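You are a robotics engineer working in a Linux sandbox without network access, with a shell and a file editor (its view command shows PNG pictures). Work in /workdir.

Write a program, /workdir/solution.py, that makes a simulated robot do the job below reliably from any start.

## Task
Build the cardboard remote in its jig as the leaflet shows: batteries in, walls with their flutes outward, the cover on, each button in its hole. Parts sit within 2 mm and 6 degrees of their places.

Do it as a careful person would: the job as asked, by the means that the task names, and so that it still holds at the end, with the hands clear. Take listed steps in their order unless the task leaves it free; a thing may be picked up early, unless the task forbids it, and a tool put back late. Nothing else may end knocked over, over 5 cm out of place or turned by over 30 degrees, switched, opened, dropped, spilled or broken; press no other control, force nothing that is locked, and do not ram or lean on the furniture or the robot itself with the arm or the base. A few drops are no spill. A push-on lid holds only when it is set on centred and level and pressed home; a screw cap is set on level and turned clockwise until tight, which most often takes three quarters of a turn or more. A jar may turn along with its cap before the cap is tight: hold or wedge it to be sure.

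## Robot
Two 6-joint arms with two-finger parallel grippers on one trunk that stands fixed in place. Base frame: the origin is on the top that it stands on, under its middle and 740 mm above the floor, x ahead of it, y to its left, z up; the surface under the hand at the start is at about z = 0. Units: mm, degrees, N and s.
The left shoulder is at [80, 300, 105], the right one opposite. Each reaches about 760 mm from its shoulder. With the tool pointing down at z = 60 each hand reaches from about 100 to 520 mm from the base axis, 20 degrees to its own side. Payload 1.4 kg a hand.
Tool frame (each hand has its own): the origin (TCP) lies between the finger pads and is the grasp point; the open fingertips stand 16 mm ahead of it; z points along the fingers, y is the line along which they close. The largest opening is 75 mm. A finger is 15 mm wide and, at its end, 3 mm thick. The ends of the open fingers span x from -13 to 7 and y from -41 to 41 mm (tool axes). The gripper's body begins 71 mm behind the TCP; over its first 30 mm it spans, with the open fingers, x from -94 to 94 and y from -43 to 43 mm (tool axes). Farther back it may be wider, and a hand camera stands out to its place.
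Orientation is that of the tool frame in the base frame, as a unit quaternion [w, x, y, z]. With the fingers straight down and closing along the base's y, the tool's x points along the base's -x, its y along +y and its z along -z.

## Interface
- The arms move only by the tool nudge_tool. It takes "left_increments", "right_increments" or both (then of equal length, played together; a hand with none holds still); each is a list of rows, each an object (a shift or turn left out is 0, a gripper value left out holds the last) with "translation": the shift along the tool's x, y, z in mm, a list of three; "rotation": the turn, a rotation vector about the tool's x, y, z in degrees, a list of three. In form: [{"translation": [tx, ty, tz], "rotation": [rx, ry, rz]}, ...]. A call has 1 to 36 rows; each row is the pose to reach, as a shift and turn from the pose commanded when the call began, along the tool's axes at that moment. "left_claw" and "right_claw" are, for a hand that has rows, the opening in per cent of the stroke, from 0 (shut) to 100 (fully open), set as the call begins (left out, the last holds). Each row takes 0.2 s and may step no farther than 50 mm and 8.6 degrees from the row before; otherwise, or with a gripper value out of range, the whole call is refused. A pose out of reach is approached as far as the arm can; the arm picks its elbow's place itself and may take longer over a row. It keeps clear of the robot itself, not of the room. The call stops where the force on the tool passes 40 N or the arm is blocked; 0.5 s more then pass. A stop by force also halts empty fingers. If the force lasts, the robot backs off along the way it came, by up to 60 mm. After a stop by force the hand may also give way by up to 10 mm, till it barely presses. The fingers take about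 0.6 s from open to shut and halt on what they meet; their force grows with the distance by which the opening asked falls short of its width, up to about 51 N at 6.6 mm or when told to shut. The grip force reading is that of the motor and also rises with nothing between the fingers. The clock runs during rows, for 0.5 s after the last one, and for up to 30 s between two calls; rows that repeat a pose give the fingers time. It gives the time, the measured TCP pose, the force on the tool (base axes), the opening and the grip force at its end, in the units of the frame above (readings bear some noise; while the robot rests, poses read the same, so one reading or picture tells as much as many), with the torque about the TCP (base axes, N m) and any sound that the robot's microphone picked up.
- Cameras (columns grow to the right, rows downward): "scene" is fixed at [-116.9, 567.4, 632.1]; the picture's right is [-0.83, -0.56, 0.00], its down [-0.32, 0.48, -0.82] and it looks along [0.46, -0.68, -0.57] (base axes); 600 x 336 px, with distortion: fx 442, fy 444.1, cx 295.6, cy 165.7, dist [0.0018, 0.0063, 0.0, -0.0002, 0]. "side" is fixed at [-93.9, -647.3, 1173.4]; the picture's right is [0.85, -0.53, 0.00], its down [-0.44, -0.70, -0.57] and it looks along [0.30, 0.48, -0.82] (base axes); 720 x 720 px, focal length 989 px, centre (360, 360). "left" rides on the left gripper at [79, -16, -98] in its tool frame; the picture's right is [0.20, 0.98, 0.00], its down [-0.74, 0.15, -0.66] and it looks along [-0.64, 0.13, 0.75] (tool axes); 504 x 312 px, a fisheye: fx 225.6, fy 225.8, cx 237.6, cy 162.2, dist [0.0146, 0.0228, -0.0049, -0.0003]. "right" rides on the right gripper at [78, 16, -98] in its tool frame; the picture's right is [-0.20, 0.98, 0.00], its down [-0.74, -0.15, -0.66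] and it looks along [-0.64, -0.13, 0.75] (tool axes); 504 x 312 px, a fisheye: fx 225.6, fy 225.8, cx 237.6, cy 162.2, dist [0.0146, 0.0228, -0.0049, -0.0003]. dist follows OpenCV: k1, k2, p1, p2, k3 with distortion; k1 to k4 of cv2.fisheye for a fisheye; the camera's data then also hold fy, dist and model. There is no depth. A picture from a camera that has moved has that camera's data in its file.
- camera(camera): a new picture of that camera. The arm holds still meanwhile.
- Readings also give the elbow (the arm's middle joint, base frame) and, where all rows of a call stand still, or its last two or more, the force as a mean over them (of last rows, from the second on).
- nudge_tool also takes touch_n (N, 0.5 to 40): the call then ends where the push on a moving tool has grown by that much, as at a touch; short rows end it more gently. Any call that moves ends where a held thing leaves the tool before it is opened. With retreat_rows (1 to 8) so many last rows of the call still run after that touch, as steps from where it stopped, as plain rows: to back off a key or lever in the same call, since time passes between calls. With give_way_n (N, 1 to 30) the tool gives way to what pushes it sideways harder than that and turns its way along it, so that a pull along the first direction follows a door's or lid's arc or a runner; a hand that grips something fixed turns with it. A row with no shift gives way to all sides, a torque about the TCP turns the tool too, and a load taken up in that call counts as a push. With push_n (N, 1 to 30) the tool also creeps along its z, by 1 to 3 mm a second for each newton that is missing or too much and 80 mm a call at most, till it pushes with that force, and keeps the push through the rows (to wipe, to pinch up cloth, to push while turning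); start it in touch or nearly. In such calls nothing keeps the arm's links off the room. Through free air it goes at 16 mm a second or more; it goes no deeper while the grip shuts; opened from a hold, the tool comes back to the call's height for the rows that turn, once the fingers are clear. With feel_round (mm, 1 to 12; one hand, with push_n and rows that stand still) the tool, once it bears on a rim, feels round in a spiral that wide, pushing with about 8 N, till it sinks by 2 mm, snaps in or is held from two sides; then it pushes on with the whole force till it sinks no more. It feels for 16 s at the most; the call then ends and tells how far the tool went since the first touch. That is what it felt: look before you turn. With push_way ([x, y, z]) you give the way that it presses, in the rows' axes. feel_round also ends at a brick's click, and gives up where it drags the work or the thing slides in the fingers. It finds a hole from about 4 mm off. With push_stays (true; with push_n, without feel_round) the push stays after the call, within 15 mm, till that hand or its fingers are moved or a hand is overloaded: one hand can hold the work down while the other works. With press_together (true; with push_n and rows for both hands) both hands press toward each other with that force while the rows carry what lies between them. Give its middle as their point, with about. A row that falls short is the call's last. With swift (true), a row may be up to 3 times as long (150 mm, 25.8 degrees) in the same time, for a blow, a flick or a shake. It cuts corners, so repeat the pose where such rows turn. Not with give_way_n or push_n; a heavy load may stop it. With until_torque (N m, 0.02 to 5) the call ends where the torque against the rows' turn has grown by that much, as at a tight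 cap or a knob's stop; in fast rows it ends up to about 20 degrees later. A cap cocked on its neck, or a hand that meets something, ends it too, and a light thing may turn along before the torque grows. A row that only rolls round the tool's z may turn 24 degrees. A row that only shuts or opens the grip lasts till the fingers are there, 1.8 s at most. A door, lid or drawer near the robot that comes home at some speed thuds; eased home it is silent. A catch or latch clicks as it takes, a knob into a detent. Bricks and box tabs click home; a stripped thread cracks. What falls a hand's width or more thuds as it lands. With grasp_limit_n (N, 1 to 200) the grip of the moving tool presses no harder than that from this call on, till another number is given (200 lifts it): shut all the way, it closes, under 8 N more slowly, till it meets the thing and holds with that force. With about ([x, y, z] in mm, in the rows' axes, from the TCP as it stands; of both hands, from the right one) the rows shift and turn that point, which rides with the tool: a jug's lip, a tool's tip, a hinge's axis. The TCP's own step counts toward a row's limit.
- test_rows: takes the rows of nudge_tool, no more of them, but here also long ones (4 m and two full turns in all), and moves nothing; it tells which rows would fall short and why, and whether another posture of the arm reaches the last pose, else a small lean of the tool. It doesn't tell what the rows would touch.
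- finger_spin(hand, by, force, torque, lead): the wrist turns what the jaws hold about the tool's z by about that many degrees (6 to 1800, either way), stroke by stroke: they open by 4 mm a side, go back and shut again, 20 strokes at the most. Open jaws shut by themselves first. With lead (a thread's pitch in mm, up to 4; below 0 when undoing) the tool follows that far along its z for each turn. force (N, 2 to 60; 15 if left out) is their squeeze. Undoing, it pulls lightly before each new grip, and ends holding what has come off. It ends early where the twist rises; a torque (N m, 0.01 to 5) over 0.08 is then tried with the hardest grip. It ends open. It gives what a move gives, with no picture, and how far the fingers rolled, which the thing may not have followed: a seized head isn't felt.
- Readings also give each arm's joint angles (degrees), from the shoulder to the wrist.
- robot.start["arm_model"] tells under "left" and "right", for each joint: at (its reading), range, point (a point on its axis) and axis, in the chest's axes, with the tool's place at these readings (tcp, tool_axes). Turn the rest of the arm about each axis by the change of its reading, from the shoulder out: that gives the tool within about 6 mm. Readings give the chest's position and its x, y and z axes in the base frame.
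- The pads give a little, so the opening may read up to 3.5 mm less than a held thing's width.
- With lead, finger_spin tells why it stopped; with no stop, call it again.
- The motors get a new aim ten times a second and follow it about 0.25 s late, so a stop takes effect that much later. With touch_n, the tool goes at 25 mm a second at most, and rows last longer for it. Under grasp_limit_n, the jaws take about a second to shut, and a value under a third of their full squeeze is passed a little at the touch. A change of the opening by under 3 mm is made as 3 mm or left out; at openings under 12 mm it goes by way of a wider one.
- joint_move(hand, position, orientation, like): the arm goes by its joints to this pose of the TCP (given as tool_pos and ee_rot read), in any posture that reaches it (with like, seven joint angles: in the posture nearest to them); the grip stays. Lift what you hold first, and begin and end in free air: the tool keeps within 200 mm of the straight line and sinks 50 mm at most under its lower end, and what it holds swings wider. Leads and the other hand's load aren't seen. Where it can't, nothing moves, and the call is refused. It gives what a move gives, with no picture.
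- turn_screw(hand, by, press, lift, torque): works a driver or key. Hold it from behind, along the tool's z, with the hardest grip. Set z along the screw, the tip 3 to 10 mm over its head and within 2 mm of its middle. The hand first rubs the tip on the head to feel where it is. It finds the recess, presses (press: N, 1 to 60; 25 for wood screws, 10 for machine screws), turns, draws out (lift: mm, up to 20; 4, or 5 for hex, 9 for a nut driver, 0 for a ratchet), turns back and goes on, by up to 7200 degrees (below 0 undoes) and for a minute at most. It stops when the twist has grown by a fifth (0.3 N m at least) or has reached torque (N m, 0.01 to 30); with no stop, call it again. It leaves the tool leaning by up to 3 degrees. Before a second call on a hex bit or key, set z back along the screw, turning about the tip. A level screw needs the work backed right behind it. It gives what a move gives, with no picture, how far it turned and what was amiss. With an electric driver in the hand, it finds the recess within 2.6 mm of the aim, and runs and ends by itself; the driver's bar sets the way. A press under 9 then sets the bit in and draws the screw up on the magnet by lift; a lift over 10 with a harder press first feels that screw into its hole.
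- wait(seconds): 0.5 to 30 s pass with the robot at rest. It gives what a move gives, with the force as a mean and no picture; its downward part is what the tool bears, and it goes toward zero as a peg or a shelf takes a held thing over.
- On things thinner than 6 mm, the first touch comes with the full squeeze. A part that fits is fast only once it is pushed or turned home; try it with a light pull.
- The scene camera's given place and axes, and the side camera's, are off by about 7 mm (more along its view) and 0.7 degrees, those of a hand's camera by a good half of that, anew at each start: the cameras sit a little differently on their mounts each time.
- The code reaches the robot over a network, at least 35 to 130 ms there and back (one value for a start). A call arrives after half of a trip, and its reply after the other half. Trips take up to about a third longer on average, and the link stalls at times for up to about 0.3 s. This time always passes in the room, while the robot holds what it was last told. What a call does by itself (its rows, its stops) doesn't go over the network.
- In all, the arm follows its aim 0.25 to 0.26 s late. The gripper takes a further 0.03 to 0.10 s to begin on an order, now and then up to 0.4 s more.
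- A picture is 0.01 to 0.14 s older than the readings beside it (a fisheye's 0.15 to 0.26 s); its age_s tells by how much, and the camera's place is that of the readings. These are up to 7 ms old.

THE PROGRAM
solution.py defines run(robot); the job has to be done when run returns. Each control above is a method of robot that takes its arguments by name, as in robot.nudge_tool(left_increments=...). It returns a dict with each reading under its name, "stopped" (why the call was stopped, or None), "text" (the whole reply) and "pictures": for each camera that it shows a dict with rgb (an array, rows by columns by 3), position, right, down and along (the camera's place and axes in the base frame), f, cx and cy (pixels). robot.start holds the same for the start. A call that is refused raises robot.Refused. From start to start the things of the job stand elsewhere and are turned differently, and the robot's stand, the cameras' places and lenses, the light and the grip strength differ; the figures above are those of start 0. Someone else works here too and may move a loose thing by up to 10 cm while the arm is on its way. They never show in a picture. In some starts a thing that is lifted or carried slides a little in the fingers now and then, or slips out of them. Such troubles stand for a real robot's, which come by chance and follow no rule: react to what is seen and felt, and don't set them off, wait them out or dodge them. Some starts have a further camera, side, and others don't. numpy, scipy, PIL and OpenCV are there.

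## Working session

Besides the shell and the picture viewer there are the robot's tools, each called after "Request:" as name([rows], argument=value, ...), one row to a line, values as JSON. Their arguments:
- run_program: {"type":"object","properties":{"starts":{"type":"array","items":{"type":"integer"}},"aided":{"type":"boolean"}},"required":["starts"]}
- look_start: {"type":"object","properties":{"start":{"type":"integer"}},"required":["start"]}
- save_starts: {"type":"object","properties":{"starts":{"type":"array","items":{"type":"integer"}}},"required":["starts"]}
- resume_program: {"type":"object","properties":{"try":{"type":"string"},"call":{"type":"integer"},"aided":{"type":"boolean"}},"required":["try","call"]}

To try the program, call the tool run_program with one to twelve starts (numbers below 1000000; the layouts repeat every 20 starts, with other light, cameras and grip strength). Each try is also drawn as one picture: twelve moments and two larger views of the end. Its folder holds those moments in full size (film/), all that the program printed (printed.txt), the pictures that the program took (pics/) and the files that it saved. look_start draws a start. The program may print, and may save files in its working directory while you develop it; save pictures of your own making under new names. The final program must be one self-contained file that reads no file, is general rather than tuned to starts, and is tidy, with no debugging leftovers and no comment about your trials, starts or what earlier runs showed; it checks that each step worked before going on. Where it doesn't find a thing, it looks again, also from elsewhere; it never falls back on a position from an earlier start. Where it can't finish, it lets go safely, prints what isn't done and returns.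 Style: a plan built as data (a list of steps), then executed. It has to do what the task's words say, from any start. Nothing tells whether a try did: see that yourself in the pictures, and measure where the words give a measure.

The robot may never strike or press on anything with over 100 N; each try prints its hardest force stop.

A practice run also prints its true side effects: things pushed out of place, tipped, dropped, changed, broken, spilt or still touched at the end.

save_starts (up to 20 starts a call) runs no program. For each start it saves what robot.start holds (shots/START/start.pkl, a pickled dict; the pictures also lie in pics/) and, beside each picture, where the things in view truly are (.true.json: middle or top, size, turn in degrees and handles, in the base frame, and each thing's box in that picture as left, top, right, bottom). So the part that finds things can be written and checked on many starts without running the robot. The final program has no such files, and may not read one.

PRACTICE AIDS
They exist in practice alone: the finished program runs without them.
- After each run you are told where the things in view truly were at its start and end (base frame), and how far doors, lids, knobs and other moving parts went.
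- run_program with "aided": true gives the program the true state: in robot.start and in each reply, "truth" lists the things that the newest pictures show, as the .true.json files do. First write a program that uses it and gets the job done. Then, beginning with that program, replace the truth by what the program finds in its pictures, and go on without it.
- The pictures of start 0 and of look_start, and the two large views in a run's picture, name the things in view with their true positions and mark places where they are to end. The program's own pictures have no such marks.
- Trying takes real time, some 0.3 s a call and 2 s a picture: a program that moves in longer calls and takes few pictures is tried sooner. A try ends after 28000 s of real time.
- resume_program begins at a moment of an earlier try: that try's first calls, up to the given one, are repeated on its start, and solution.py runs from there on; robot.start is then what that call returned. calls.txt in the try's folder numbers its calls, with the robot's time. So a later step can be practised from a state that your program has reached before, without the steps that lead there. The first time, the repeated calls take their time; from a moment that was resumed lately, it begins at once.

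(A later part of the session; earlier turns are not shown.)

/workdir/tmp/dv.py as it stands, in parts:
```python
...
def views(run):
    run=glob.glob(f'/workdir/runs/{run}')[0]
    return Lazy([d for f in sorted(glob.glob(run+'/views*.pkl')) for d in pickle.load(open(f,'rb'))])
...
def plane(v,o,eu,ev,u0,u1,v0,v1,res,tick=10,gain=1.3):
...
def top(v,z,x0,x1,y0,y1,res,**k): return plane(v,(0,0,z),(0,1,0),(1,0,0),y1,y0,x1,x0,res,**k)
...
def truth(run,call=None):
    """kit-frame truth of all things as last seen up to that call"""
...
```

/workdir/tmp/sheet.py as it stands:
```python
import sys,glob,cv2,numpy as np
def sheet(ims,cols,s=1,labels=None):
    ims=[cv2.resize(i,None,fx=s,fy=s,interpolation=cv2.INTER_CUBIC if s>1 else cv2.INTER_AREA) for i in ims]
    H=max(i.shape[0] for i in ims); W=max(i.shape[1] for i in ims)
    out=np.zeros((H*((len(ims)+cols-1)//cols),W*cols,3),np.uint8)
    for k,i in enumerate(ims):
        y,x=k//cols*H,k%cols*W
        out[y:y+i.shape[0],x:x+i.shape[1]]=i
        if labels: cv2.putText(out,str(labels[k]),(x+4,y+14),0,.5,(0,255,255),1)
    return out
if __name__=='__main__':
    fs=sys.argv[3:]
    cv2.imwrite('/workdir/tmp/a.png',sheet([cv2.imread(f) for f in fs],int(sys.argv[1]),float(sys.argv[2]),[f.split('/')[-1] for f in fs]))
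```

```bash
cd /workdir && cat exp/e2.py exp/e3.py tmp/dv.py tmp/sv.py
```

```text
PAD=pose((0,0,-11))
def setup(arm):
    arm.take_aim()
    arm.glide(tool_pose((240,arm.side*260,130),-arm.side*30),30)
    shots=[(arm.picture(),arm.width)]
    arm.set_fingers(45); shots.append((arm.picture(),arm.width)); shots.append((arm.robot.start['pictures'][arm.hand],75.))
    arm.mount,fit=find_mount(arm.hand,shots); say('mount',gap(arm.mount,MOUNTS[arm.hand]),fit)
    arm.base=pose((-340,-50,0)); arm.tool=arm.tool_at(arm.angles)
    view=arm.view_of(shots[1][0]); place_by_grid(view); ok=place_on_mat(view)
    tool=view.frame@inverse(arm.mount); arm.base=moved(arm.base,gap(tool,arm.tool)[:3]*(1,1,0)); arm.learn(tool); say(view.on_grid,ok,arm.base[:3,3]); arm.tool=arm.tool_at(arm.angles)
    arm.home=arm.aim
    s=arm.side
    for p,yaw,lean in (((-60,s*300,110),0,0),((-60,s*130,100),0,0),((-20,s*120,100),-s*90,0),((60,s*230,100),-s*90,0),((90,s*280,100),0,0),((0,s*340,100),s*70,0)):
        for l in (0,10,20):
            g=tool_pose(p,yaw,l)
            if arm.angles_for(g) is not None:
                arm.play(arm.swing(g,30),0); arm.shaken=False; rep(arm,g,'survey'); break
    park(arm)
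def park(arm): arm.play(arm.swing(arm.true_base()@tool_pose((230,arm.side*340,110),0),30))
def rep(arm,goal,tag,loaded=False):
    b=arm.tool; v=arm.look(loaded) if loaded else arm.look(); say(tag,'err',gap(arm.tool,goal),'innov',gap(arm.tool,b)[:3],'' if v.on_grid else 'NOGRID','w',arm.width,LOG[-2][2].get(arm.hand+'_ft_force'))
def spiral(centre,radius,rows):
    t=np.arange(1,rows+1)/rows; r=radius*np.sqrt(t); a=np.sqrt(t)*rows*.8
    return [moved(centre,(x,y,0)) for x,y in zip(r*np.cos(a),r*np.sin(a))]
def job(arms,name,p0,yaws0,p1,yaws1,w,force,rim,stop,up):
    best=None
    for lean in (0,10,20,30,35,40):
        for arm in arms:
            for y0 in yaws0:
                src=tool_pose(p0,y0,lean)@PAD; a0=arm.angles_for(src,margin=3)
                if a0 is None or arm.angles_for(raised(src,max(30,p1[2]+up-p0[2])),margin=2) is None: continue
                for y1 in yaws1:
                    dst=tool_pose(p1,y1,lean)@PAD; a1=arm.angles_for(dst,margin=3)
                    if a1 is None or arm.angles_for(raised(dst,up),margin=2) is None: continue
                    c=abs(a0[5])+abs(a1[5])
                    if best is None or c<best[0]: best=(c,arm,src,dst,lean,y0,y1)
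        if best: break
    if not best: say(name,'no reach'); return
    _,arm,src,dst=best[:4]; say('====',name,arm.hand,best[4:])
    if LAST and LAST[0] is not arm: park(LAST[0])
    LAST[:]=[arm]
    path=arm.swing(raised(src,max(30,p1[2]+up-p0[2]-10)),30); arm.play(path+arm.shaking(arm.line(raised(src,20),5,path[-1]),4),w+10); arm.shaken=True; rep(arm,raised(src,20),'above')
    arm.creep(src,3); rep(arm,src,'at')
    arm.set_fingers(0,force); rep(arm,src,'shut',True)
    off=inverse(src)@arm.tool; t=turn_of(off); off=pose(off[:3,3]*(1,0,1),(0,t[1],0)); dst=dst@off
    path=arm.shaking(arm.line(raised(src,9),3),0); path+=arm.line(raised(src,max(30,p1[2]+up-p0[2])),10,path[-1]); path+=arm.swing(raised(dst,up),20,path[-1])
    arm.play(path); arm.shaken=False; rep(arm,raised(dst,up),'over')
    arm.creep(raised(dst,rim+3),3); rep(arm,raised(dst,rim+3),'hover')
    arm.creep(raised(dst,rim-2),.5); rep(arm,raised(dst,rim),'direct',True)
    for radius,press in ((1.5,2),(2.5,2),(3.5,3)):
        if gap(arm.tool,dst)[2]<rim-1.2: break
        c=raised(dst,rim-press); arm.play(arm.shaking(arm.through(spiral(c,radius,30)+[c]),4)); rep(arm,raised(dst,rim),f'spiral{radius}',True)
    arm.creep(raised(dst,stop),1,4); rep(arm,dst,'down',True)
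    if stop<0:
        if gap(arm.tool,dst)[2]>.7: arm.creep(raised(dst,-15),1,4); rep(arm,dst,'push',True)
        arm.creep(dst,2,2)
    arm.set_fingers(w+5); rep(arm,dst,'open',True)
    path=arm.shaking(arm.line(raised(dst,14),3),0); path+=arm.line(raised(dst,up),10,path[-1]); arm.play(path); arm.shaken=False; rep(arm,raised(dst,up),'left')
    near=sorted(arm.robot.truth,key=lambda t:np.linalg.norm(np.array(t['centre'])-JIG-p1))[0]; say('truth',near['name'],np.array(near['centre'])-JIG,near['yaw'],near['tilt'],near['foot_top_z'])
LAST=[]; JIG=np.zeros(3)
def run(robot):
    robot=Spy(robot)
    try:
        T={(t['name'],tuple(t['centre'])):t for t in robot.truth}
        JIG[:2]=np.array([t for t in robot.truth if 'cover' in t['name']][0]['centre'][:2])-(65,-235)
        L,R=Arm(robot,'left'),Arm(robot,'right'); setup(R); T.update({(t['name'],tuple(t['centre'])):t for t in robot.truth}); setup(L)
        job([L],'batt',(-65,170,18.2),[-90],(10.3,69.5,21.7),[-90],10.4,15,4,-3,25)
        job([L],'batt',(-113,170,18.2),[-90],(-10.3,69.5,21.7),[-90],10.4,15,4,-3,25)
        job([L],'long',(60,235,29),[-90],(24.3,0,29.5),[-90],4,15,4,-3,34)
        job([L],'long',(-5,235,29),[-90],(-24.3,0,29.5),[-90],4,15,4,-3,34)
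        job([L],'short',(-85,250,29),[0],(0,-100.3,29.5),[0],4,15,4,-3,32)
        job([L],'short',(-85,310,29),[0],(0,100.3,29.5),[0],4,15,4,-3,32)
        job([R],'cover',(65,-235,22.2),[90],(0,0,34.7),[90],58,12,5,-3,25)
        goals={'arrow':[(0,-51)],'round':[(-11,-80),(11,-80)],'square':[(-11,1),(11,1),(-11,-20),(11,-20)],'bar':[(-11,29),(11,29)]}
        for k,w in (('arrow',30),('round',14),('square',13),('bar',12)):
            for t,g in zip([t for t in T.values() if t['name']==k+' button' and t['tilt']<3],goals[k]):
                p=np.array(t['centre'])-JIG; st=180 if k=='bar' else 90
                job([R,L],k,(p[0],p[1],26),[t['yaw']+a for a in range(0,360,st)],(*g,39.2),[90+a for a in range(0,360,st)],w,12,15.6,4.5,30)
        park(LAST[0])
    except Exception: say(traceback.format_exc())
    dump()
PAD=pose((0,0,-11))
def setup(arm):
    arm.take_aim()
    arm.glide(tool_pose((240,arm.side*260,130),-arm.side*30),30)
    shots=[(arm.picture(),arm.width)]
    arm.set_fingers(45); shots.append((arm.picture(),arm.width)); shots.append((arm.robot.start['pictures'][arm.hand],75.))
    arm.mount,fit=find_mount(arm.hand,shots); say('mount',gap(arm.mount,MOUNTS[arm.hand]),fit)
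    arm.base=pose((-340,-50,0)); arm.tool=arm.tool_at(arm.angles)
    view=arm.view_of(shots[1][0]); place_by_grid(view); ok=place_on_mat(view)
    tool=view.frame@inverse(arm.mount); arm.base=moved(arm.base,gap(tool,arm.tool)[:3]*(1,1,0)); arm.learn(tool,squares=0); say(view.on_grid,ok,arm.base[:3,3]); arm.tool=arm.tool_at(arm.angles)
    arm.home=arm.aim
    s=arm.side
    for p,yaw,lean in (((-60,s*300,110),0,0),((-60,s*130,100),0,0),((-20,s*120,100),-s*90,0),((60,s*230,100),-s*90,0),((90,s*280,100),0,0),((0,s*340,100),s*70,0)):
        for l in (0,10,20):
            g=tool_pose(p,yaw,l)
            if arm.angles_for(g) is not None:
                arm.play(arm.swing(g,30),0); arm.shaken=False; b=arm.tool; v=arm.look(wide=True); say('survey',v.on_grid,gap(arm.tool,b)); break
    park(arm)
def park(arm): arm.play(arm.swing(arm.true_base()@tool_pose((230,arm.side*340,110),0),30))
def rep(arm,goal,tag,loaded=False):
    b=arm.tool; v=arm.look(loaded) if loaded else arm.look(); say(tag,'err',gap(arm.tool,goal),'innov',gap(arm.tool,b)[:3],'' if v.on_grid else 'NOGRID','w',arm.width,LOG[-2][2].get(arm.hand+'_ft_force'))

ID=[]
def note(arm,tag,q0,**k): ID.append(dict(hand=arm.hand,tag=tag,q0=q0,aim=arm.aim,q=arm.angles,tool=arm.tool,J=arm.forward(q0)[1],**k))
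def alt(q,sizes,sign=1,mask=1): return [q+SHAKE*mask*a*sign*(-1)**(len(sizes)-i) for i,a in enumerate(sizes)]+[q]
def ident(arm,g,rng,post):
    arm.play(arm.swing(g,30),12); q0=arm.angles_for(g)
    for s in (1.6,1.3,1.1,.9,.75,.6):
        for sign in (1,-1,1,-1):
            arm.play(alt(q0,[s]*5,sign)); note(arm,'amp',q0,s=s,sign=sign,post=post)
    for kind,sizes in enumerate((np.linspace(1.3,.5,8),np.linspace(1.1,.3,16),np.linspace(1.1,.3,30),np.repeat(np.linspace(1.1,.4,8),1)*np.array([1,1,1,1,1,1,1,.5]))):
        for k in range(5):
            arm.play([q0+rng.normal(size=6)*[1,.7,.7,1,1,1]]*2+alt(q0,sizes,(-1)**k)); arm.shaken=True; arm.look(); note(arm,'fade',q0,kind=kind,post=post)
    for k in range(5):
        arm.play(alt(q0,np.linspace(1.1,.3,12))); arm.look(); note(arm,'p0',q0,post=post)
        q1=q0+rng.normal(size=6)*[0,0,0,.2,.3,0]
        arm.play(alt(q1,np.linspace(1.3,.3,10),1,np.array([0,0,0,1,1,0]))); arm.look(); note(arm,'p1',q0,post=post)
        arm.play([q1+np.array([0,a,0,0,0,0]) for a in np.linspace(.3,1.5,5)]); arm.look(loaded=True); note(arm,'p2',q0,post=post)
def run(robot):
    robot=Spy(robot); rng=np.random.default_rng(0)
    try:
        L,R=Arm(robot,'left'),Arm(robot,'right'); setup(R); setup(L)
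        ident(L,tool_pose((0,100,70),0),rng,0); park(L)
        for lean in (0,10,20,30):
            g=tool_pose((0,-20,70),90,lean)
            if R.angles_for(g,margin=3) is not None: ident(R,g,rng,1); break
    except Exception: say(traceback.format_exc())
    pickle.dump(ID,open('id.pkl','wb')); dump()
import sys,glob,pickle,os
sys.path.insert(0,'/workdir/tmp')
from sheet import sheet
for f in sorted(glob.glob('/workdir/src/*.py')): exec(compile(open(f).read(),f,'exec'),globals())
np.set_printoptions(precision=2,suppress=True,linewidth=200)
PIC=dict(f=225.6,fy=225.8,cx=237.6,cy=162.2,dist=[0.0146,0.0228,-0.0049,-0.0003])
def mkview(d):
    v=View(dict(PIC,rgb=cv2.imdecode(d['png'],1)),d['frame'])
    for k in d:
        if k!='png': setattr(v,k,d[k])
    v.clear=clear_of_hand(v,v.tool,v.width); return v
class Lazy:
    def __init__(s,D): s.D=D; s.c={}
    def __len__(s): return len(s.D)
    def __getitem__(s,i):
        if i not in s.c:
            if len(s.c)>60: s.c.clear()
            s.c[i]=mkview(s.D[i])
        return s.c[i]
def views(run):
    run=glob.glob(f'/workdir/runs/{run}')[0]
    return Lazy([d for f in sorted(glob.glob(run+'/views*.pkl')) for d in pickle.load(open(f,'rb'))])
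def oldviews(f):
    sys.path.insert(0,'/workdir/exp'); out=[]
    for c in pickle.load(open(f,'rb')):
        T=np.eye(4); T[:3,:3]=c.R; T[:3,3]=c.p; v=View(dict(PIC,rgb=c.rgb),T); v.hand=c.hand; v.tool=T@inverse(MOUNTS[c.hand]); v.width=c.read[c.hand+'_gripper_width']; v.clear=clear_of_hand(v,v.tool,v.width); out.append(v)
    return out
def plane(v,o,eu,ev,u0,u1,v0,v1,res,tick=10,gain=1.3):
    us=np.arange(u0,u1,res*np.sign(u1-u0)); vs=np.arange(v0,v1,res*np.sign(v1-v0)); U,V=np.meshgrid(us,vs)
    uv=v.project(np.array(o)+U[...,None]*np.array(eu)+V[...,None]*np.array(ev)).astype(np.float32)
    im=cv2.convertScaleAbs(cv2.remap(v.rgb,uv[...,0],uv[...,1],cv2.INTER_CUBIC)[...,::-1].clip(0),alpha=gain)
    tu=[t for t in range(-1000,1000,tick) if min(u0,u1)<t<max(u0,u1)]; tv=[t for t in range(-1000,1000,tick) if min(v0,v1)<t<max(v0,v1)]
    for u in tu:
        a=int(round(abs(u-u0)/res)); cv2.putText(im,str(u),(a-10,10),0,.35,(0,255,255))
        for w in tv: cv2.circle(im,(a,int(round(abs(w-v0)/res))),1,(255,255,0),-1)
    for w in tv: cv2.putText(im,str(w),(0,int(abs(w-v0)/res)+4),0,.35,(0,255,255))
    return im
def top(v,z,x0,x1,y0,y1,res,**k): return plane(v,(0,0,z),(0,1,0),(1,0,0),y1,y0,x1,x0,res,**k)
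def crop(v,P,size=(100,100),s=4,gain=1.3,marks=()):
    c=np.round(v.project(P)); im=cv2.getRectSubPix(v.rgb,(size[0]+1,size[1]+1),tuple(c))
    im=cv2.convertScaleAbs(cv2.resize(im,None,fx=s,fy=s,interpolation=cv2.INTER_CUBIC)[...,::-1].clip(0),alpha=gain)
    for pts,col in marks:
        for p in pts: cv2.circle(im,tuple(np.round((p-c+np.array(size)/2+.5)*s-.5).astype(int)),0,col,-1)
    return im
def show(ims,cols=1,s=1,labels=None): cv2.imwrite('/workdir/tmp/a.png',sheet(ims,cols,s,labels))
def truth(run,call=None):
    """kit-frame truth of all things as last seen up to that call"""
    L=pickle.load(open(glob.glob(f'/workdir/runs/{run}')[0]+'/log.pkl','rb')); J=None; T=[]
    for n,k,r in L[:call]:
        for t in r.get('truth') or []:
            if J is None and 'cover' in t['name']: J=np.r_[np.array(t['centre'][:2])-(65,-235),0]
            if not any(u['name']==t['name'] and np.abs(np.array(u['centre'])-t['centre']).max()<3 for u in T): T.append(t)
    return [dict(t,p=np.array(t['centre'])-J) for t in T]
from dv import *
# sv.py run cols scale idx...
C=views(sys.argv[1]); I=[int(i) for i in sys.argv[4:]]
show([cv2.convertScaleAbs(C[i].rgb[...,::-1],alpha=1.2) for i in I],int(sys.argv[2]),float(sys.argv[3]),labels=I)
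```

```bash
cd /workdir && cd tmp && python sv.py 010_start14 3 1.2 0 1 2 3 4 5 6 7 8 9 10 11; cat t22.py col.py
```

```text
from dv import *
C=views('009_start9'); T=truth('009_start9',36)
ims=[]
for i,name in((81,'arrow'),(90,'round'),(118,'square'),(145,'bar')):
    v=C[i]; t=min([t for t in T if name in t['name']],key=lambda t:np.linalg.norm(t['p']-v.tool[:3,3]))
    F=pose(t['p'],(0,0,t['yaw']))
    ims.append(plane(v,carry(F,(0,0,10)),F[:3,0],F[:3,1],-18,18,18,-18,.1,tick=5,gain=1.2))
    e=unit((v.eye-t['p'])*(1,1,0)); k=np.argmax([e@a for a in(F[:3,0],F[:3,1],-F[:3,0],-F[:3,1])]); n=(F[:3,0],F[:3,1],-F[:3,0],-F[:3,1])[k]
    r={'arrow':15,'round':7,'square':6.5,'bar':13}[name]
    ims.append(plane(C[i+1],t['p']+n*r,np.cross((0,0,1),n),(0,0,1),-18,18,18,-18,.1,tick=5,gain=2.5))
    ims.append(crop(C[i+4],carry(C[i+4].tool,(0,0,20)),(71,71),5,1.6))
    ims.append(crop(C[i+8],carry(C[i+6].tool,(0,0,15)),(71,71),5,1.3))
ims.append(top(C[12],16,-92,-38,143,197,.15,tick=5)); ims.append(top(C[6],32,-112,-58,223,277,.15,tick=5)); ims.append(crop(C[61],(-85,310,25),(71,71),5,1.6)); ims.append(crop(C[16],(10,70,25),(71,71),5,1.3))
show(ims,4)
from dv import *
S=[]
def add(name,v,P,ref,run):
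    P=np.atleast_2d(np.array(P,float)); u=v.project(P); ok=v.shows(u,5)&(sample(v.clear,u)>.99)&(np.linalg.norm(P-v.eye,axis=1)<260)
    for c in sample(v.soft,u[ok]) if ok.any() else []: S.append((name,run,v.hand,c,ref))
for R in sorted(glob.glob('runs/009*')+glob.glob('runs/010*')):
    run=R.split('/')[1]; C=views(run); T=truth(run,16)+[t for t in truth(run,36) if 'button' in t['name'] and t['p'][1]>-100]
    for i in range(12):
        v=C[i]
        if run=='009_start0' and i<6: v.frame=moved(v.frame,(20,0,0))
        v.soft=cv2.GaussianBlur(v.rgb,(0,0),.7); ref=np.median(v.soft[mat_green(v.soft)],0)
        for t in T:
            if 'button' in t['name'] and t['tilt']<3:
                F=pose(t['p'],(0,0,t['yaw'])); k=t['name'].split()[0]
                add(k,v,carry(F,{'square':[(0,0,10)],'round':[(5,0,10),(-5,0,10)],'arrow':[(7.5,7.5,10),(-7.5,-7.5,10)],'bar':[(0,0,10)]}[k]),ref,run)
                for a in range(0,360,90):
                    n=pose(turn=(0,0,t['yaw']+a))[:3,0]; r={'square':6.5,'round':7,'arrow':15,'bar':13 if a%180==0 else 6}[k]; p=t['p']+n*r+(0,0,6)
                    if unit(v.eye-p)@n>.55: add(k+'_side',v,p,ref,run)
        add('cover',v,[(65,-183,24.3),(65,-245,24.3),(45,-270,24.3)],ref,run); add('pad',v,[(0,0,21),(0,-60,21)],ref,run); add('plate',v,[(10,70,14.5),(-10,70,14.5)],ref,run)
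        add('batt',v,[(-65,175,16),(-113,175,16)],ref,run); add('silver',v,[(-65,152,18),(-113,152,18)],ref,run)
        add('table',v,[(0,-420,0),(180,-340,0),(-200,0,0),(0,400,0),(170,300,0)],ref,run); add('mat',v,[(-140,-200,8),(100,0,8),(-140,200,8),(100,300,8),(-130,-320,8),(80,-80,8)],ref,run)
        for p,n in(((60,235,24),(-1,0,0)),((-5,235,24),(1,0,0)),((-85,250,24),(0,1,0)),((-85,310,24),(0,-1,0))):
            c=unit(v.eye-p)@n
            if c>.4: add('wallred',v,np.array(p)+2*np.array(n),ref,run)
            if c<-.4: add('flute',v,np.array(p)-2*np.array(n),ref,run)
        if i in(0,6): print(run,v.hand,ref)
pickle.dump(S,open('tmp/col.pkl','wb'))
im=np.full((900,1700,3),235,np.uint8)
for n,run,h,c,ref in S:
    l=np.log((c+4)/(ref+4)*np.array([60,130,105])/100); a,b,y=l[0]-l[1],l[2]-l[1],l.max()
    col=tuple(int(x) for x in c[::-1]); cv2.putText(im,n[0] if '_' not in n else n[0].upper(),(int(350+a*280),int(350-b*280)),0,.35,col)
    cv2.putText(im,n[0] if '_' not in n else n[0].upper(),(int(1200+a*280),int(350-y*280)),0,.35,col)
for a in np.arange(-1,2.1,.5):
    for b in np.arange(-2,1.1,.5):
        for o in(350,1200): cv2.circle(im,(int(o+a*280),int(350-b*280)),2,(0,0,0),-1); cv2.putText(im,f'{a},{b}',(int(o+a*280)+3,int(350-b*280)),0,.3,(0,0,0))
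cv2.imwrite('tmp/a.png',im)
for k in sorted({s[0] for s in S}):
    l=np.array([np.log((c+4)/(ref+4)*np.array([60,130,105])/100) for n,_,_,c,ref in S if n==k]); f=np.c_[l[:,0]-l[:,1],l[:,2]-l[:,1],l.max(1)]
    print(k,len(l),np.percentile(f,5,0),np.median(f,0),np.percentile(f,95,0))
```

View /workdir/tmp/a.png

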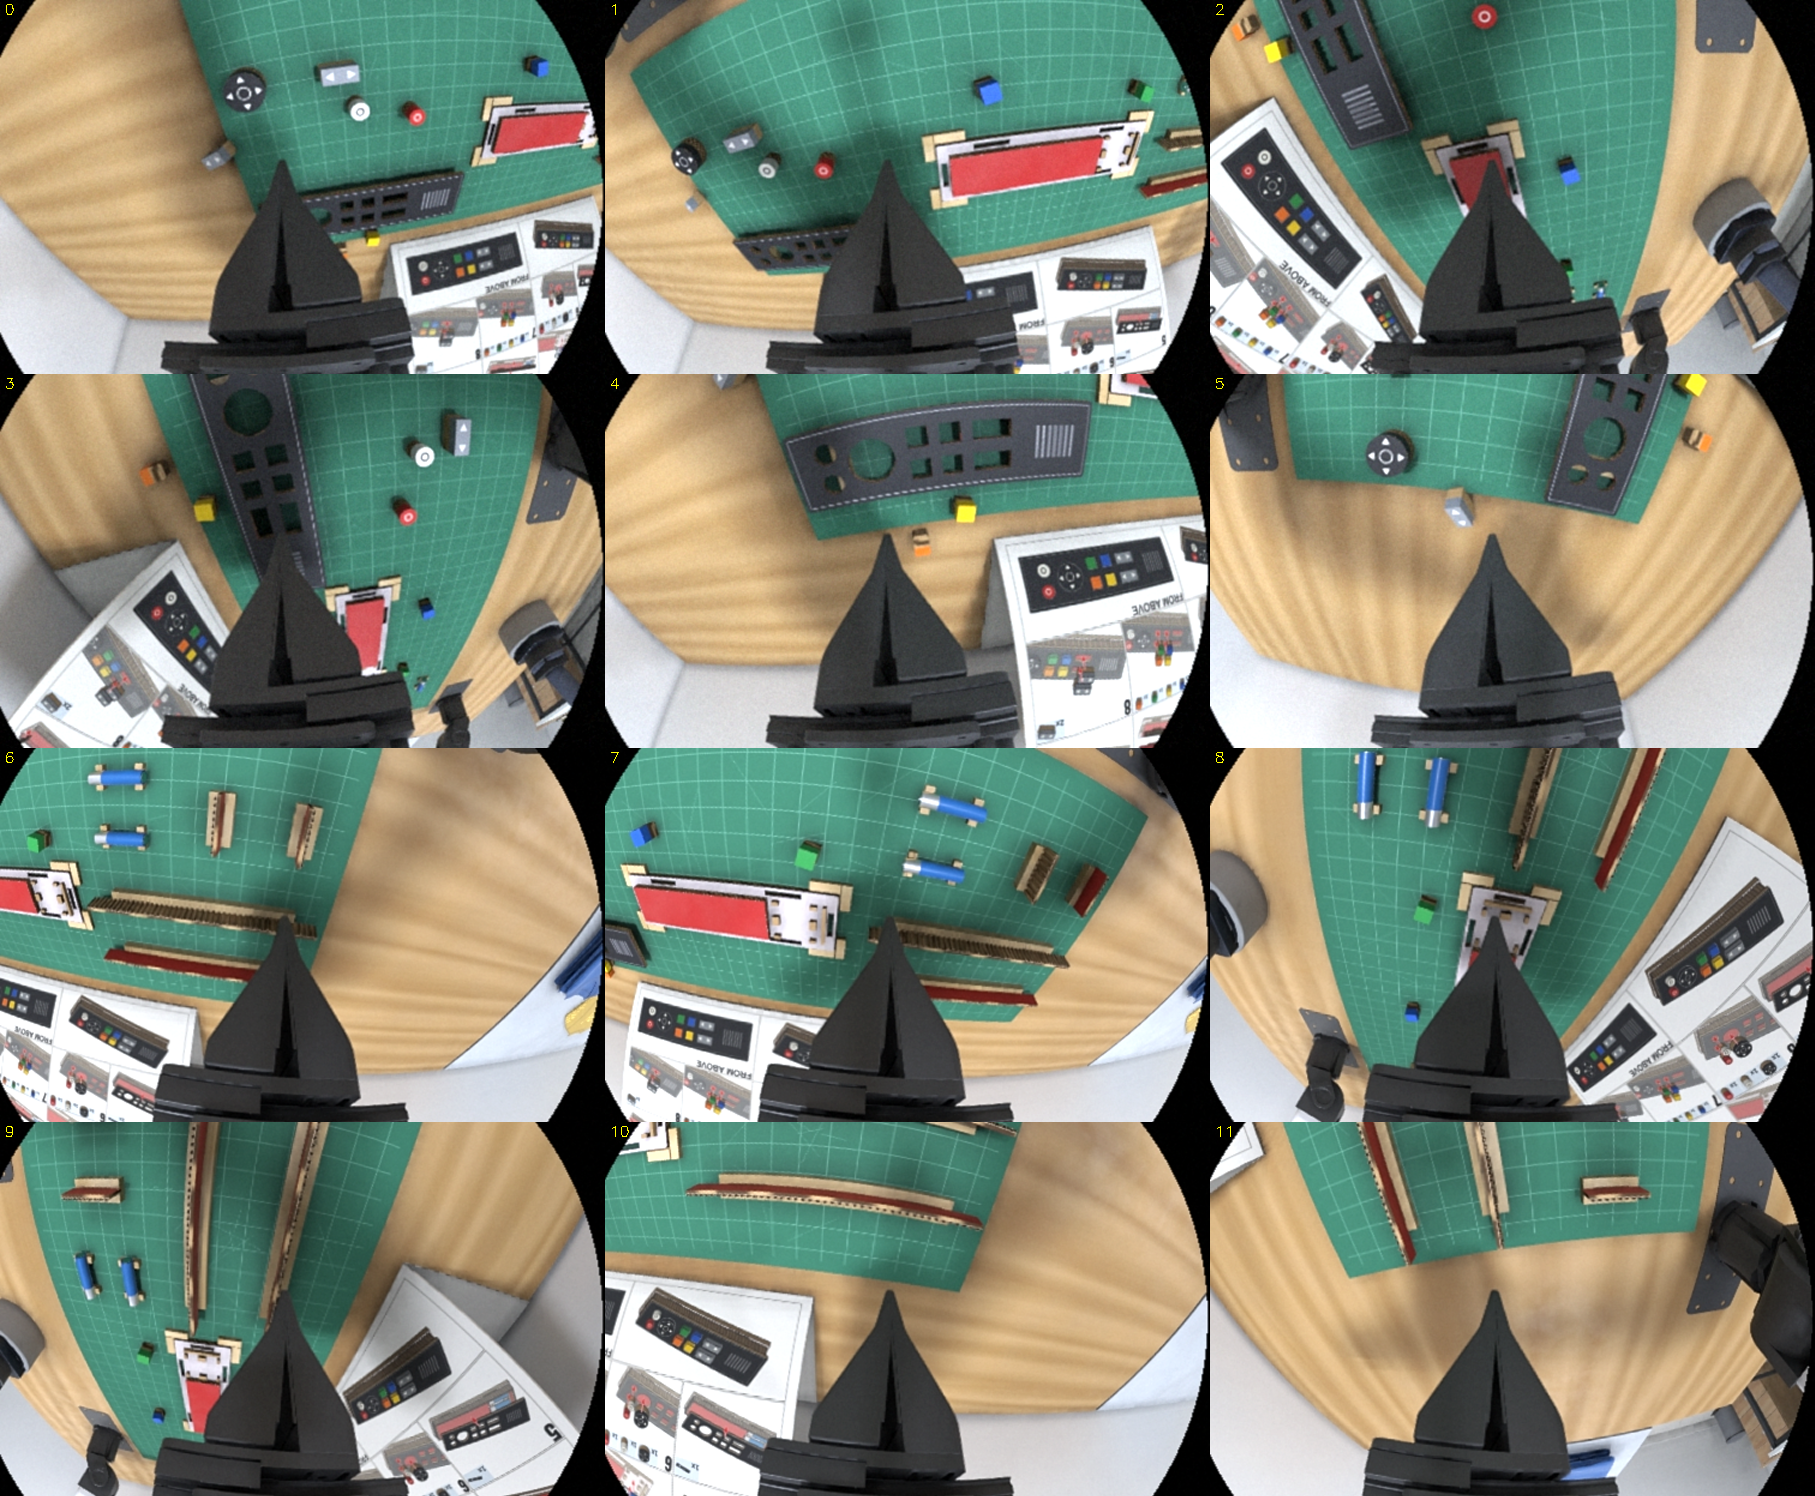

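```bash
cd /workdir && cd tmp && python t22.py
```

```text
(no output)
```

View /workdir/tmp/a.png

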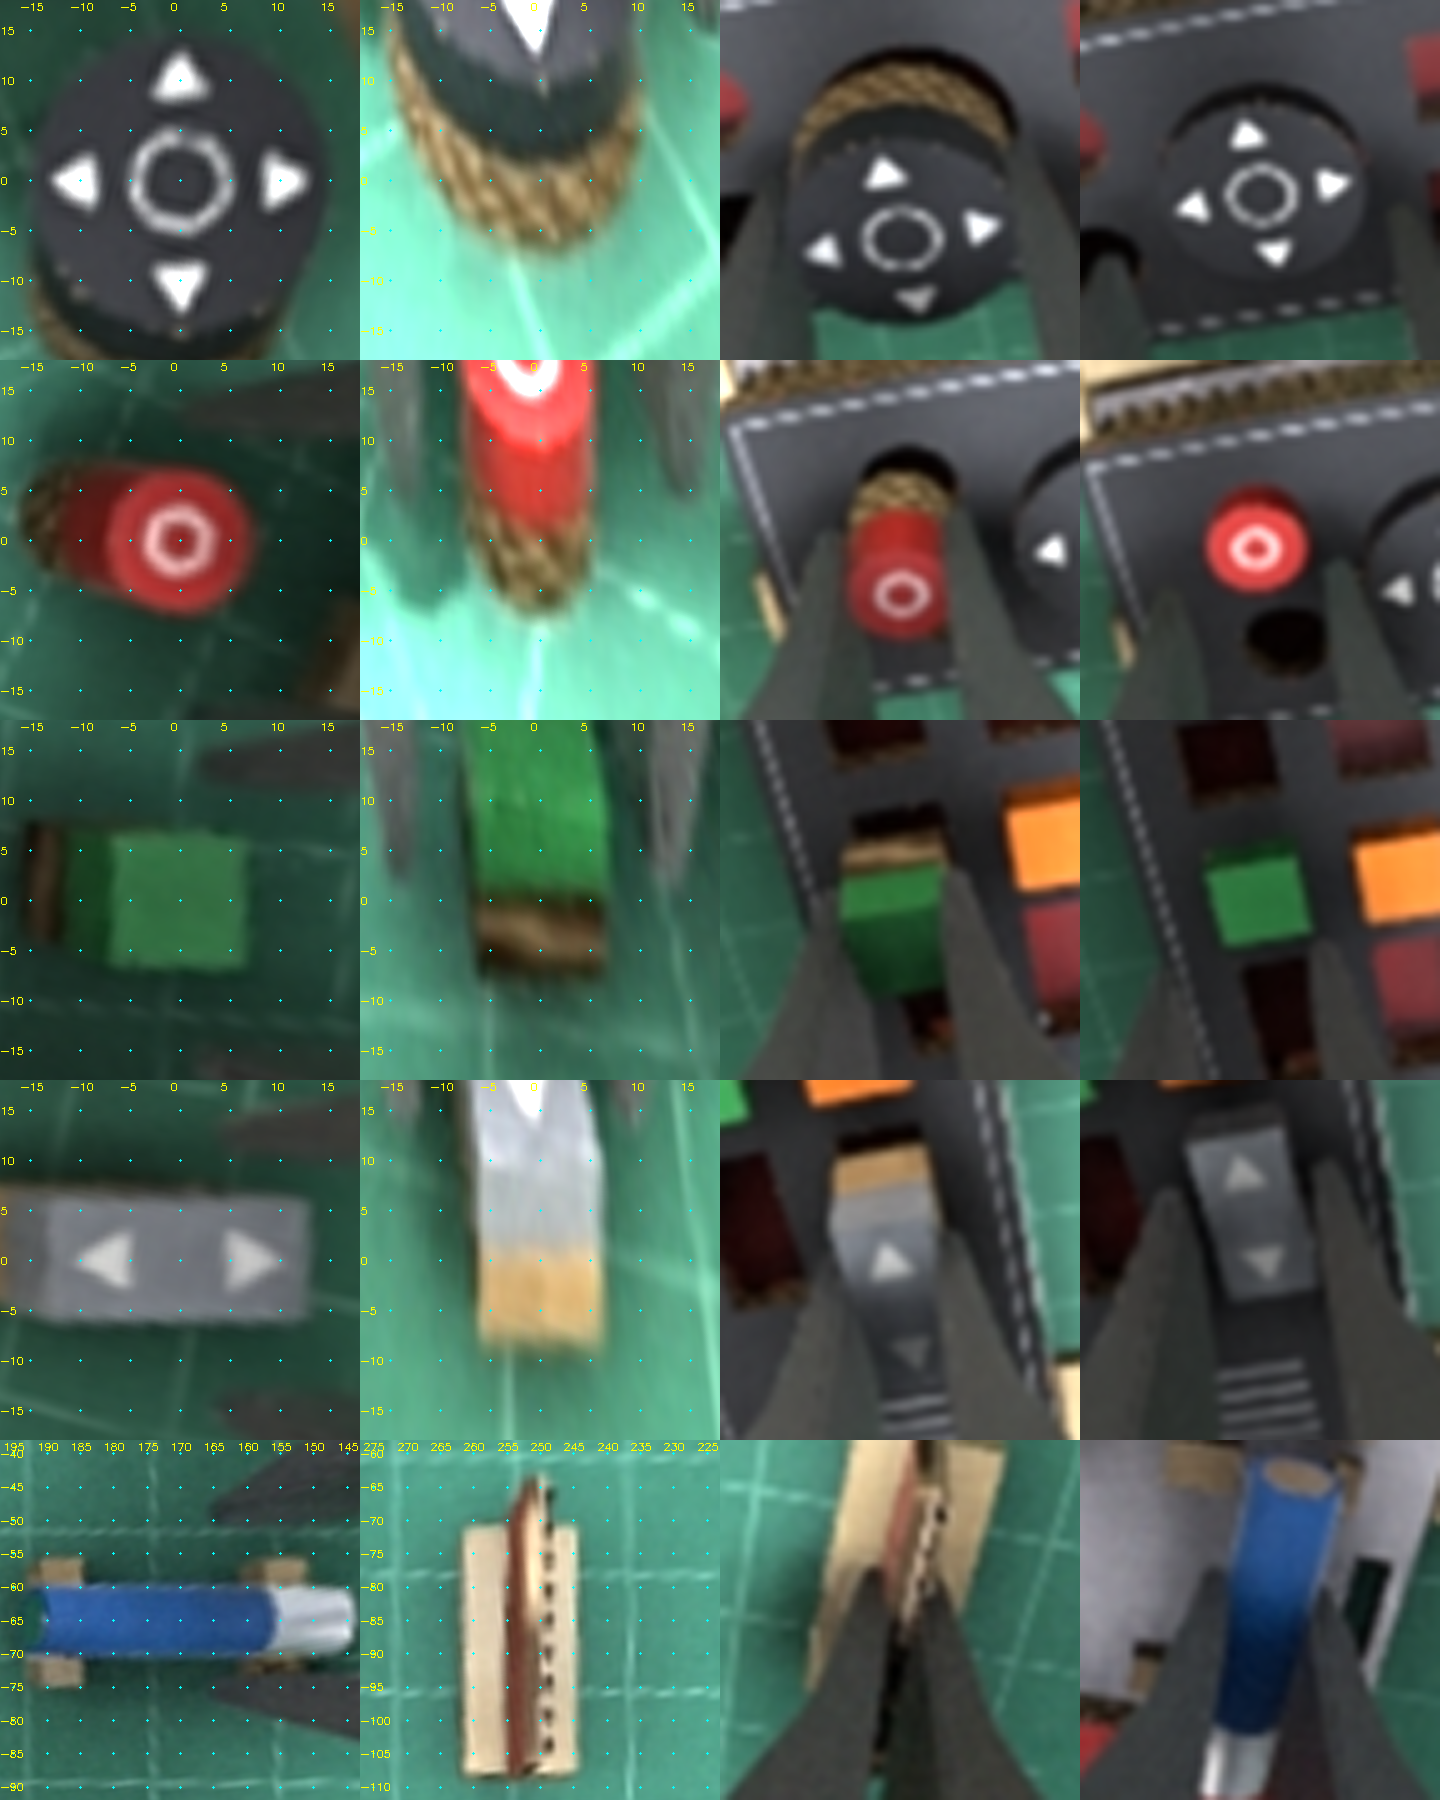

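```bash
cd /workdir/tmp
cat > t23.py <<'E'
from dv import *
C=views('009_start9')
for t in truth('009_start9',40):
    if 'button' not in t['name']: print(t['name'],t['p'],t.get('size'),t['yaw'],t['foot_top_z'])
ims=[top(C[7],14.5,-45,45,-125,125,.17),top(C[1],14.5,-45,45,-125,125,.17),top(C[1],21.2,-32,32,-125,125,.17),
 plane(C[10],(58,235,0),(0,1,0),(0,0,1),-125,125,45,0,.17),plane(C[6],(-7,235,0),(0,1,0),(0,0,1),-125,125,45,0,.17),
 np.hstack([plane(C[7],(-85,308,0),(1,0,0),(0,0,1),-42,42,45,0,.17),plane(C[7],(-85,248,0),(1,0,0),(0,0,1),-42,42,45,0,.17),plane(C[11],(-85,308,0),(1,0,0),(0,0,1),-42,42,45,0,.17)])[:,:1471],
 plane(C[4],(65,-235,24.3),(0,1,0),(1,0,0),125,-125,40,-40,.17)]
cv2.imwrite('a.png',np.vstack(ims))
E
python t23.py
```

```text
long wall [ 60. 235.  21.] [205.0, 4.0, 22.0] 90.0 [10.0, 32.0]
long wall [ -5. 235.  21.] [205.0, 4.0, 22.0] -90.0 [10.0, 32.0]
short wall [-85. 250.  21.] [43.0, 4.0, 22.0] 0.0 [10.0, 32.0]
short wall [-85. 310.  21.] [43.0, 4.0, 22.0] 180.0 [10.0, 32.0]
battery [-65. 170.  16.] [10.0, 10.0, 44.0] -137.0 [11.0, 21.0]
battery [-113.  170.   16.] [10.0, 10.0, 44.0] -137.0 [11.0, 21.0]
keypad cover [  65. -235.   20.] [210.0, 58.0, 9.0] -90.0 [15.0, 24.0]
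```

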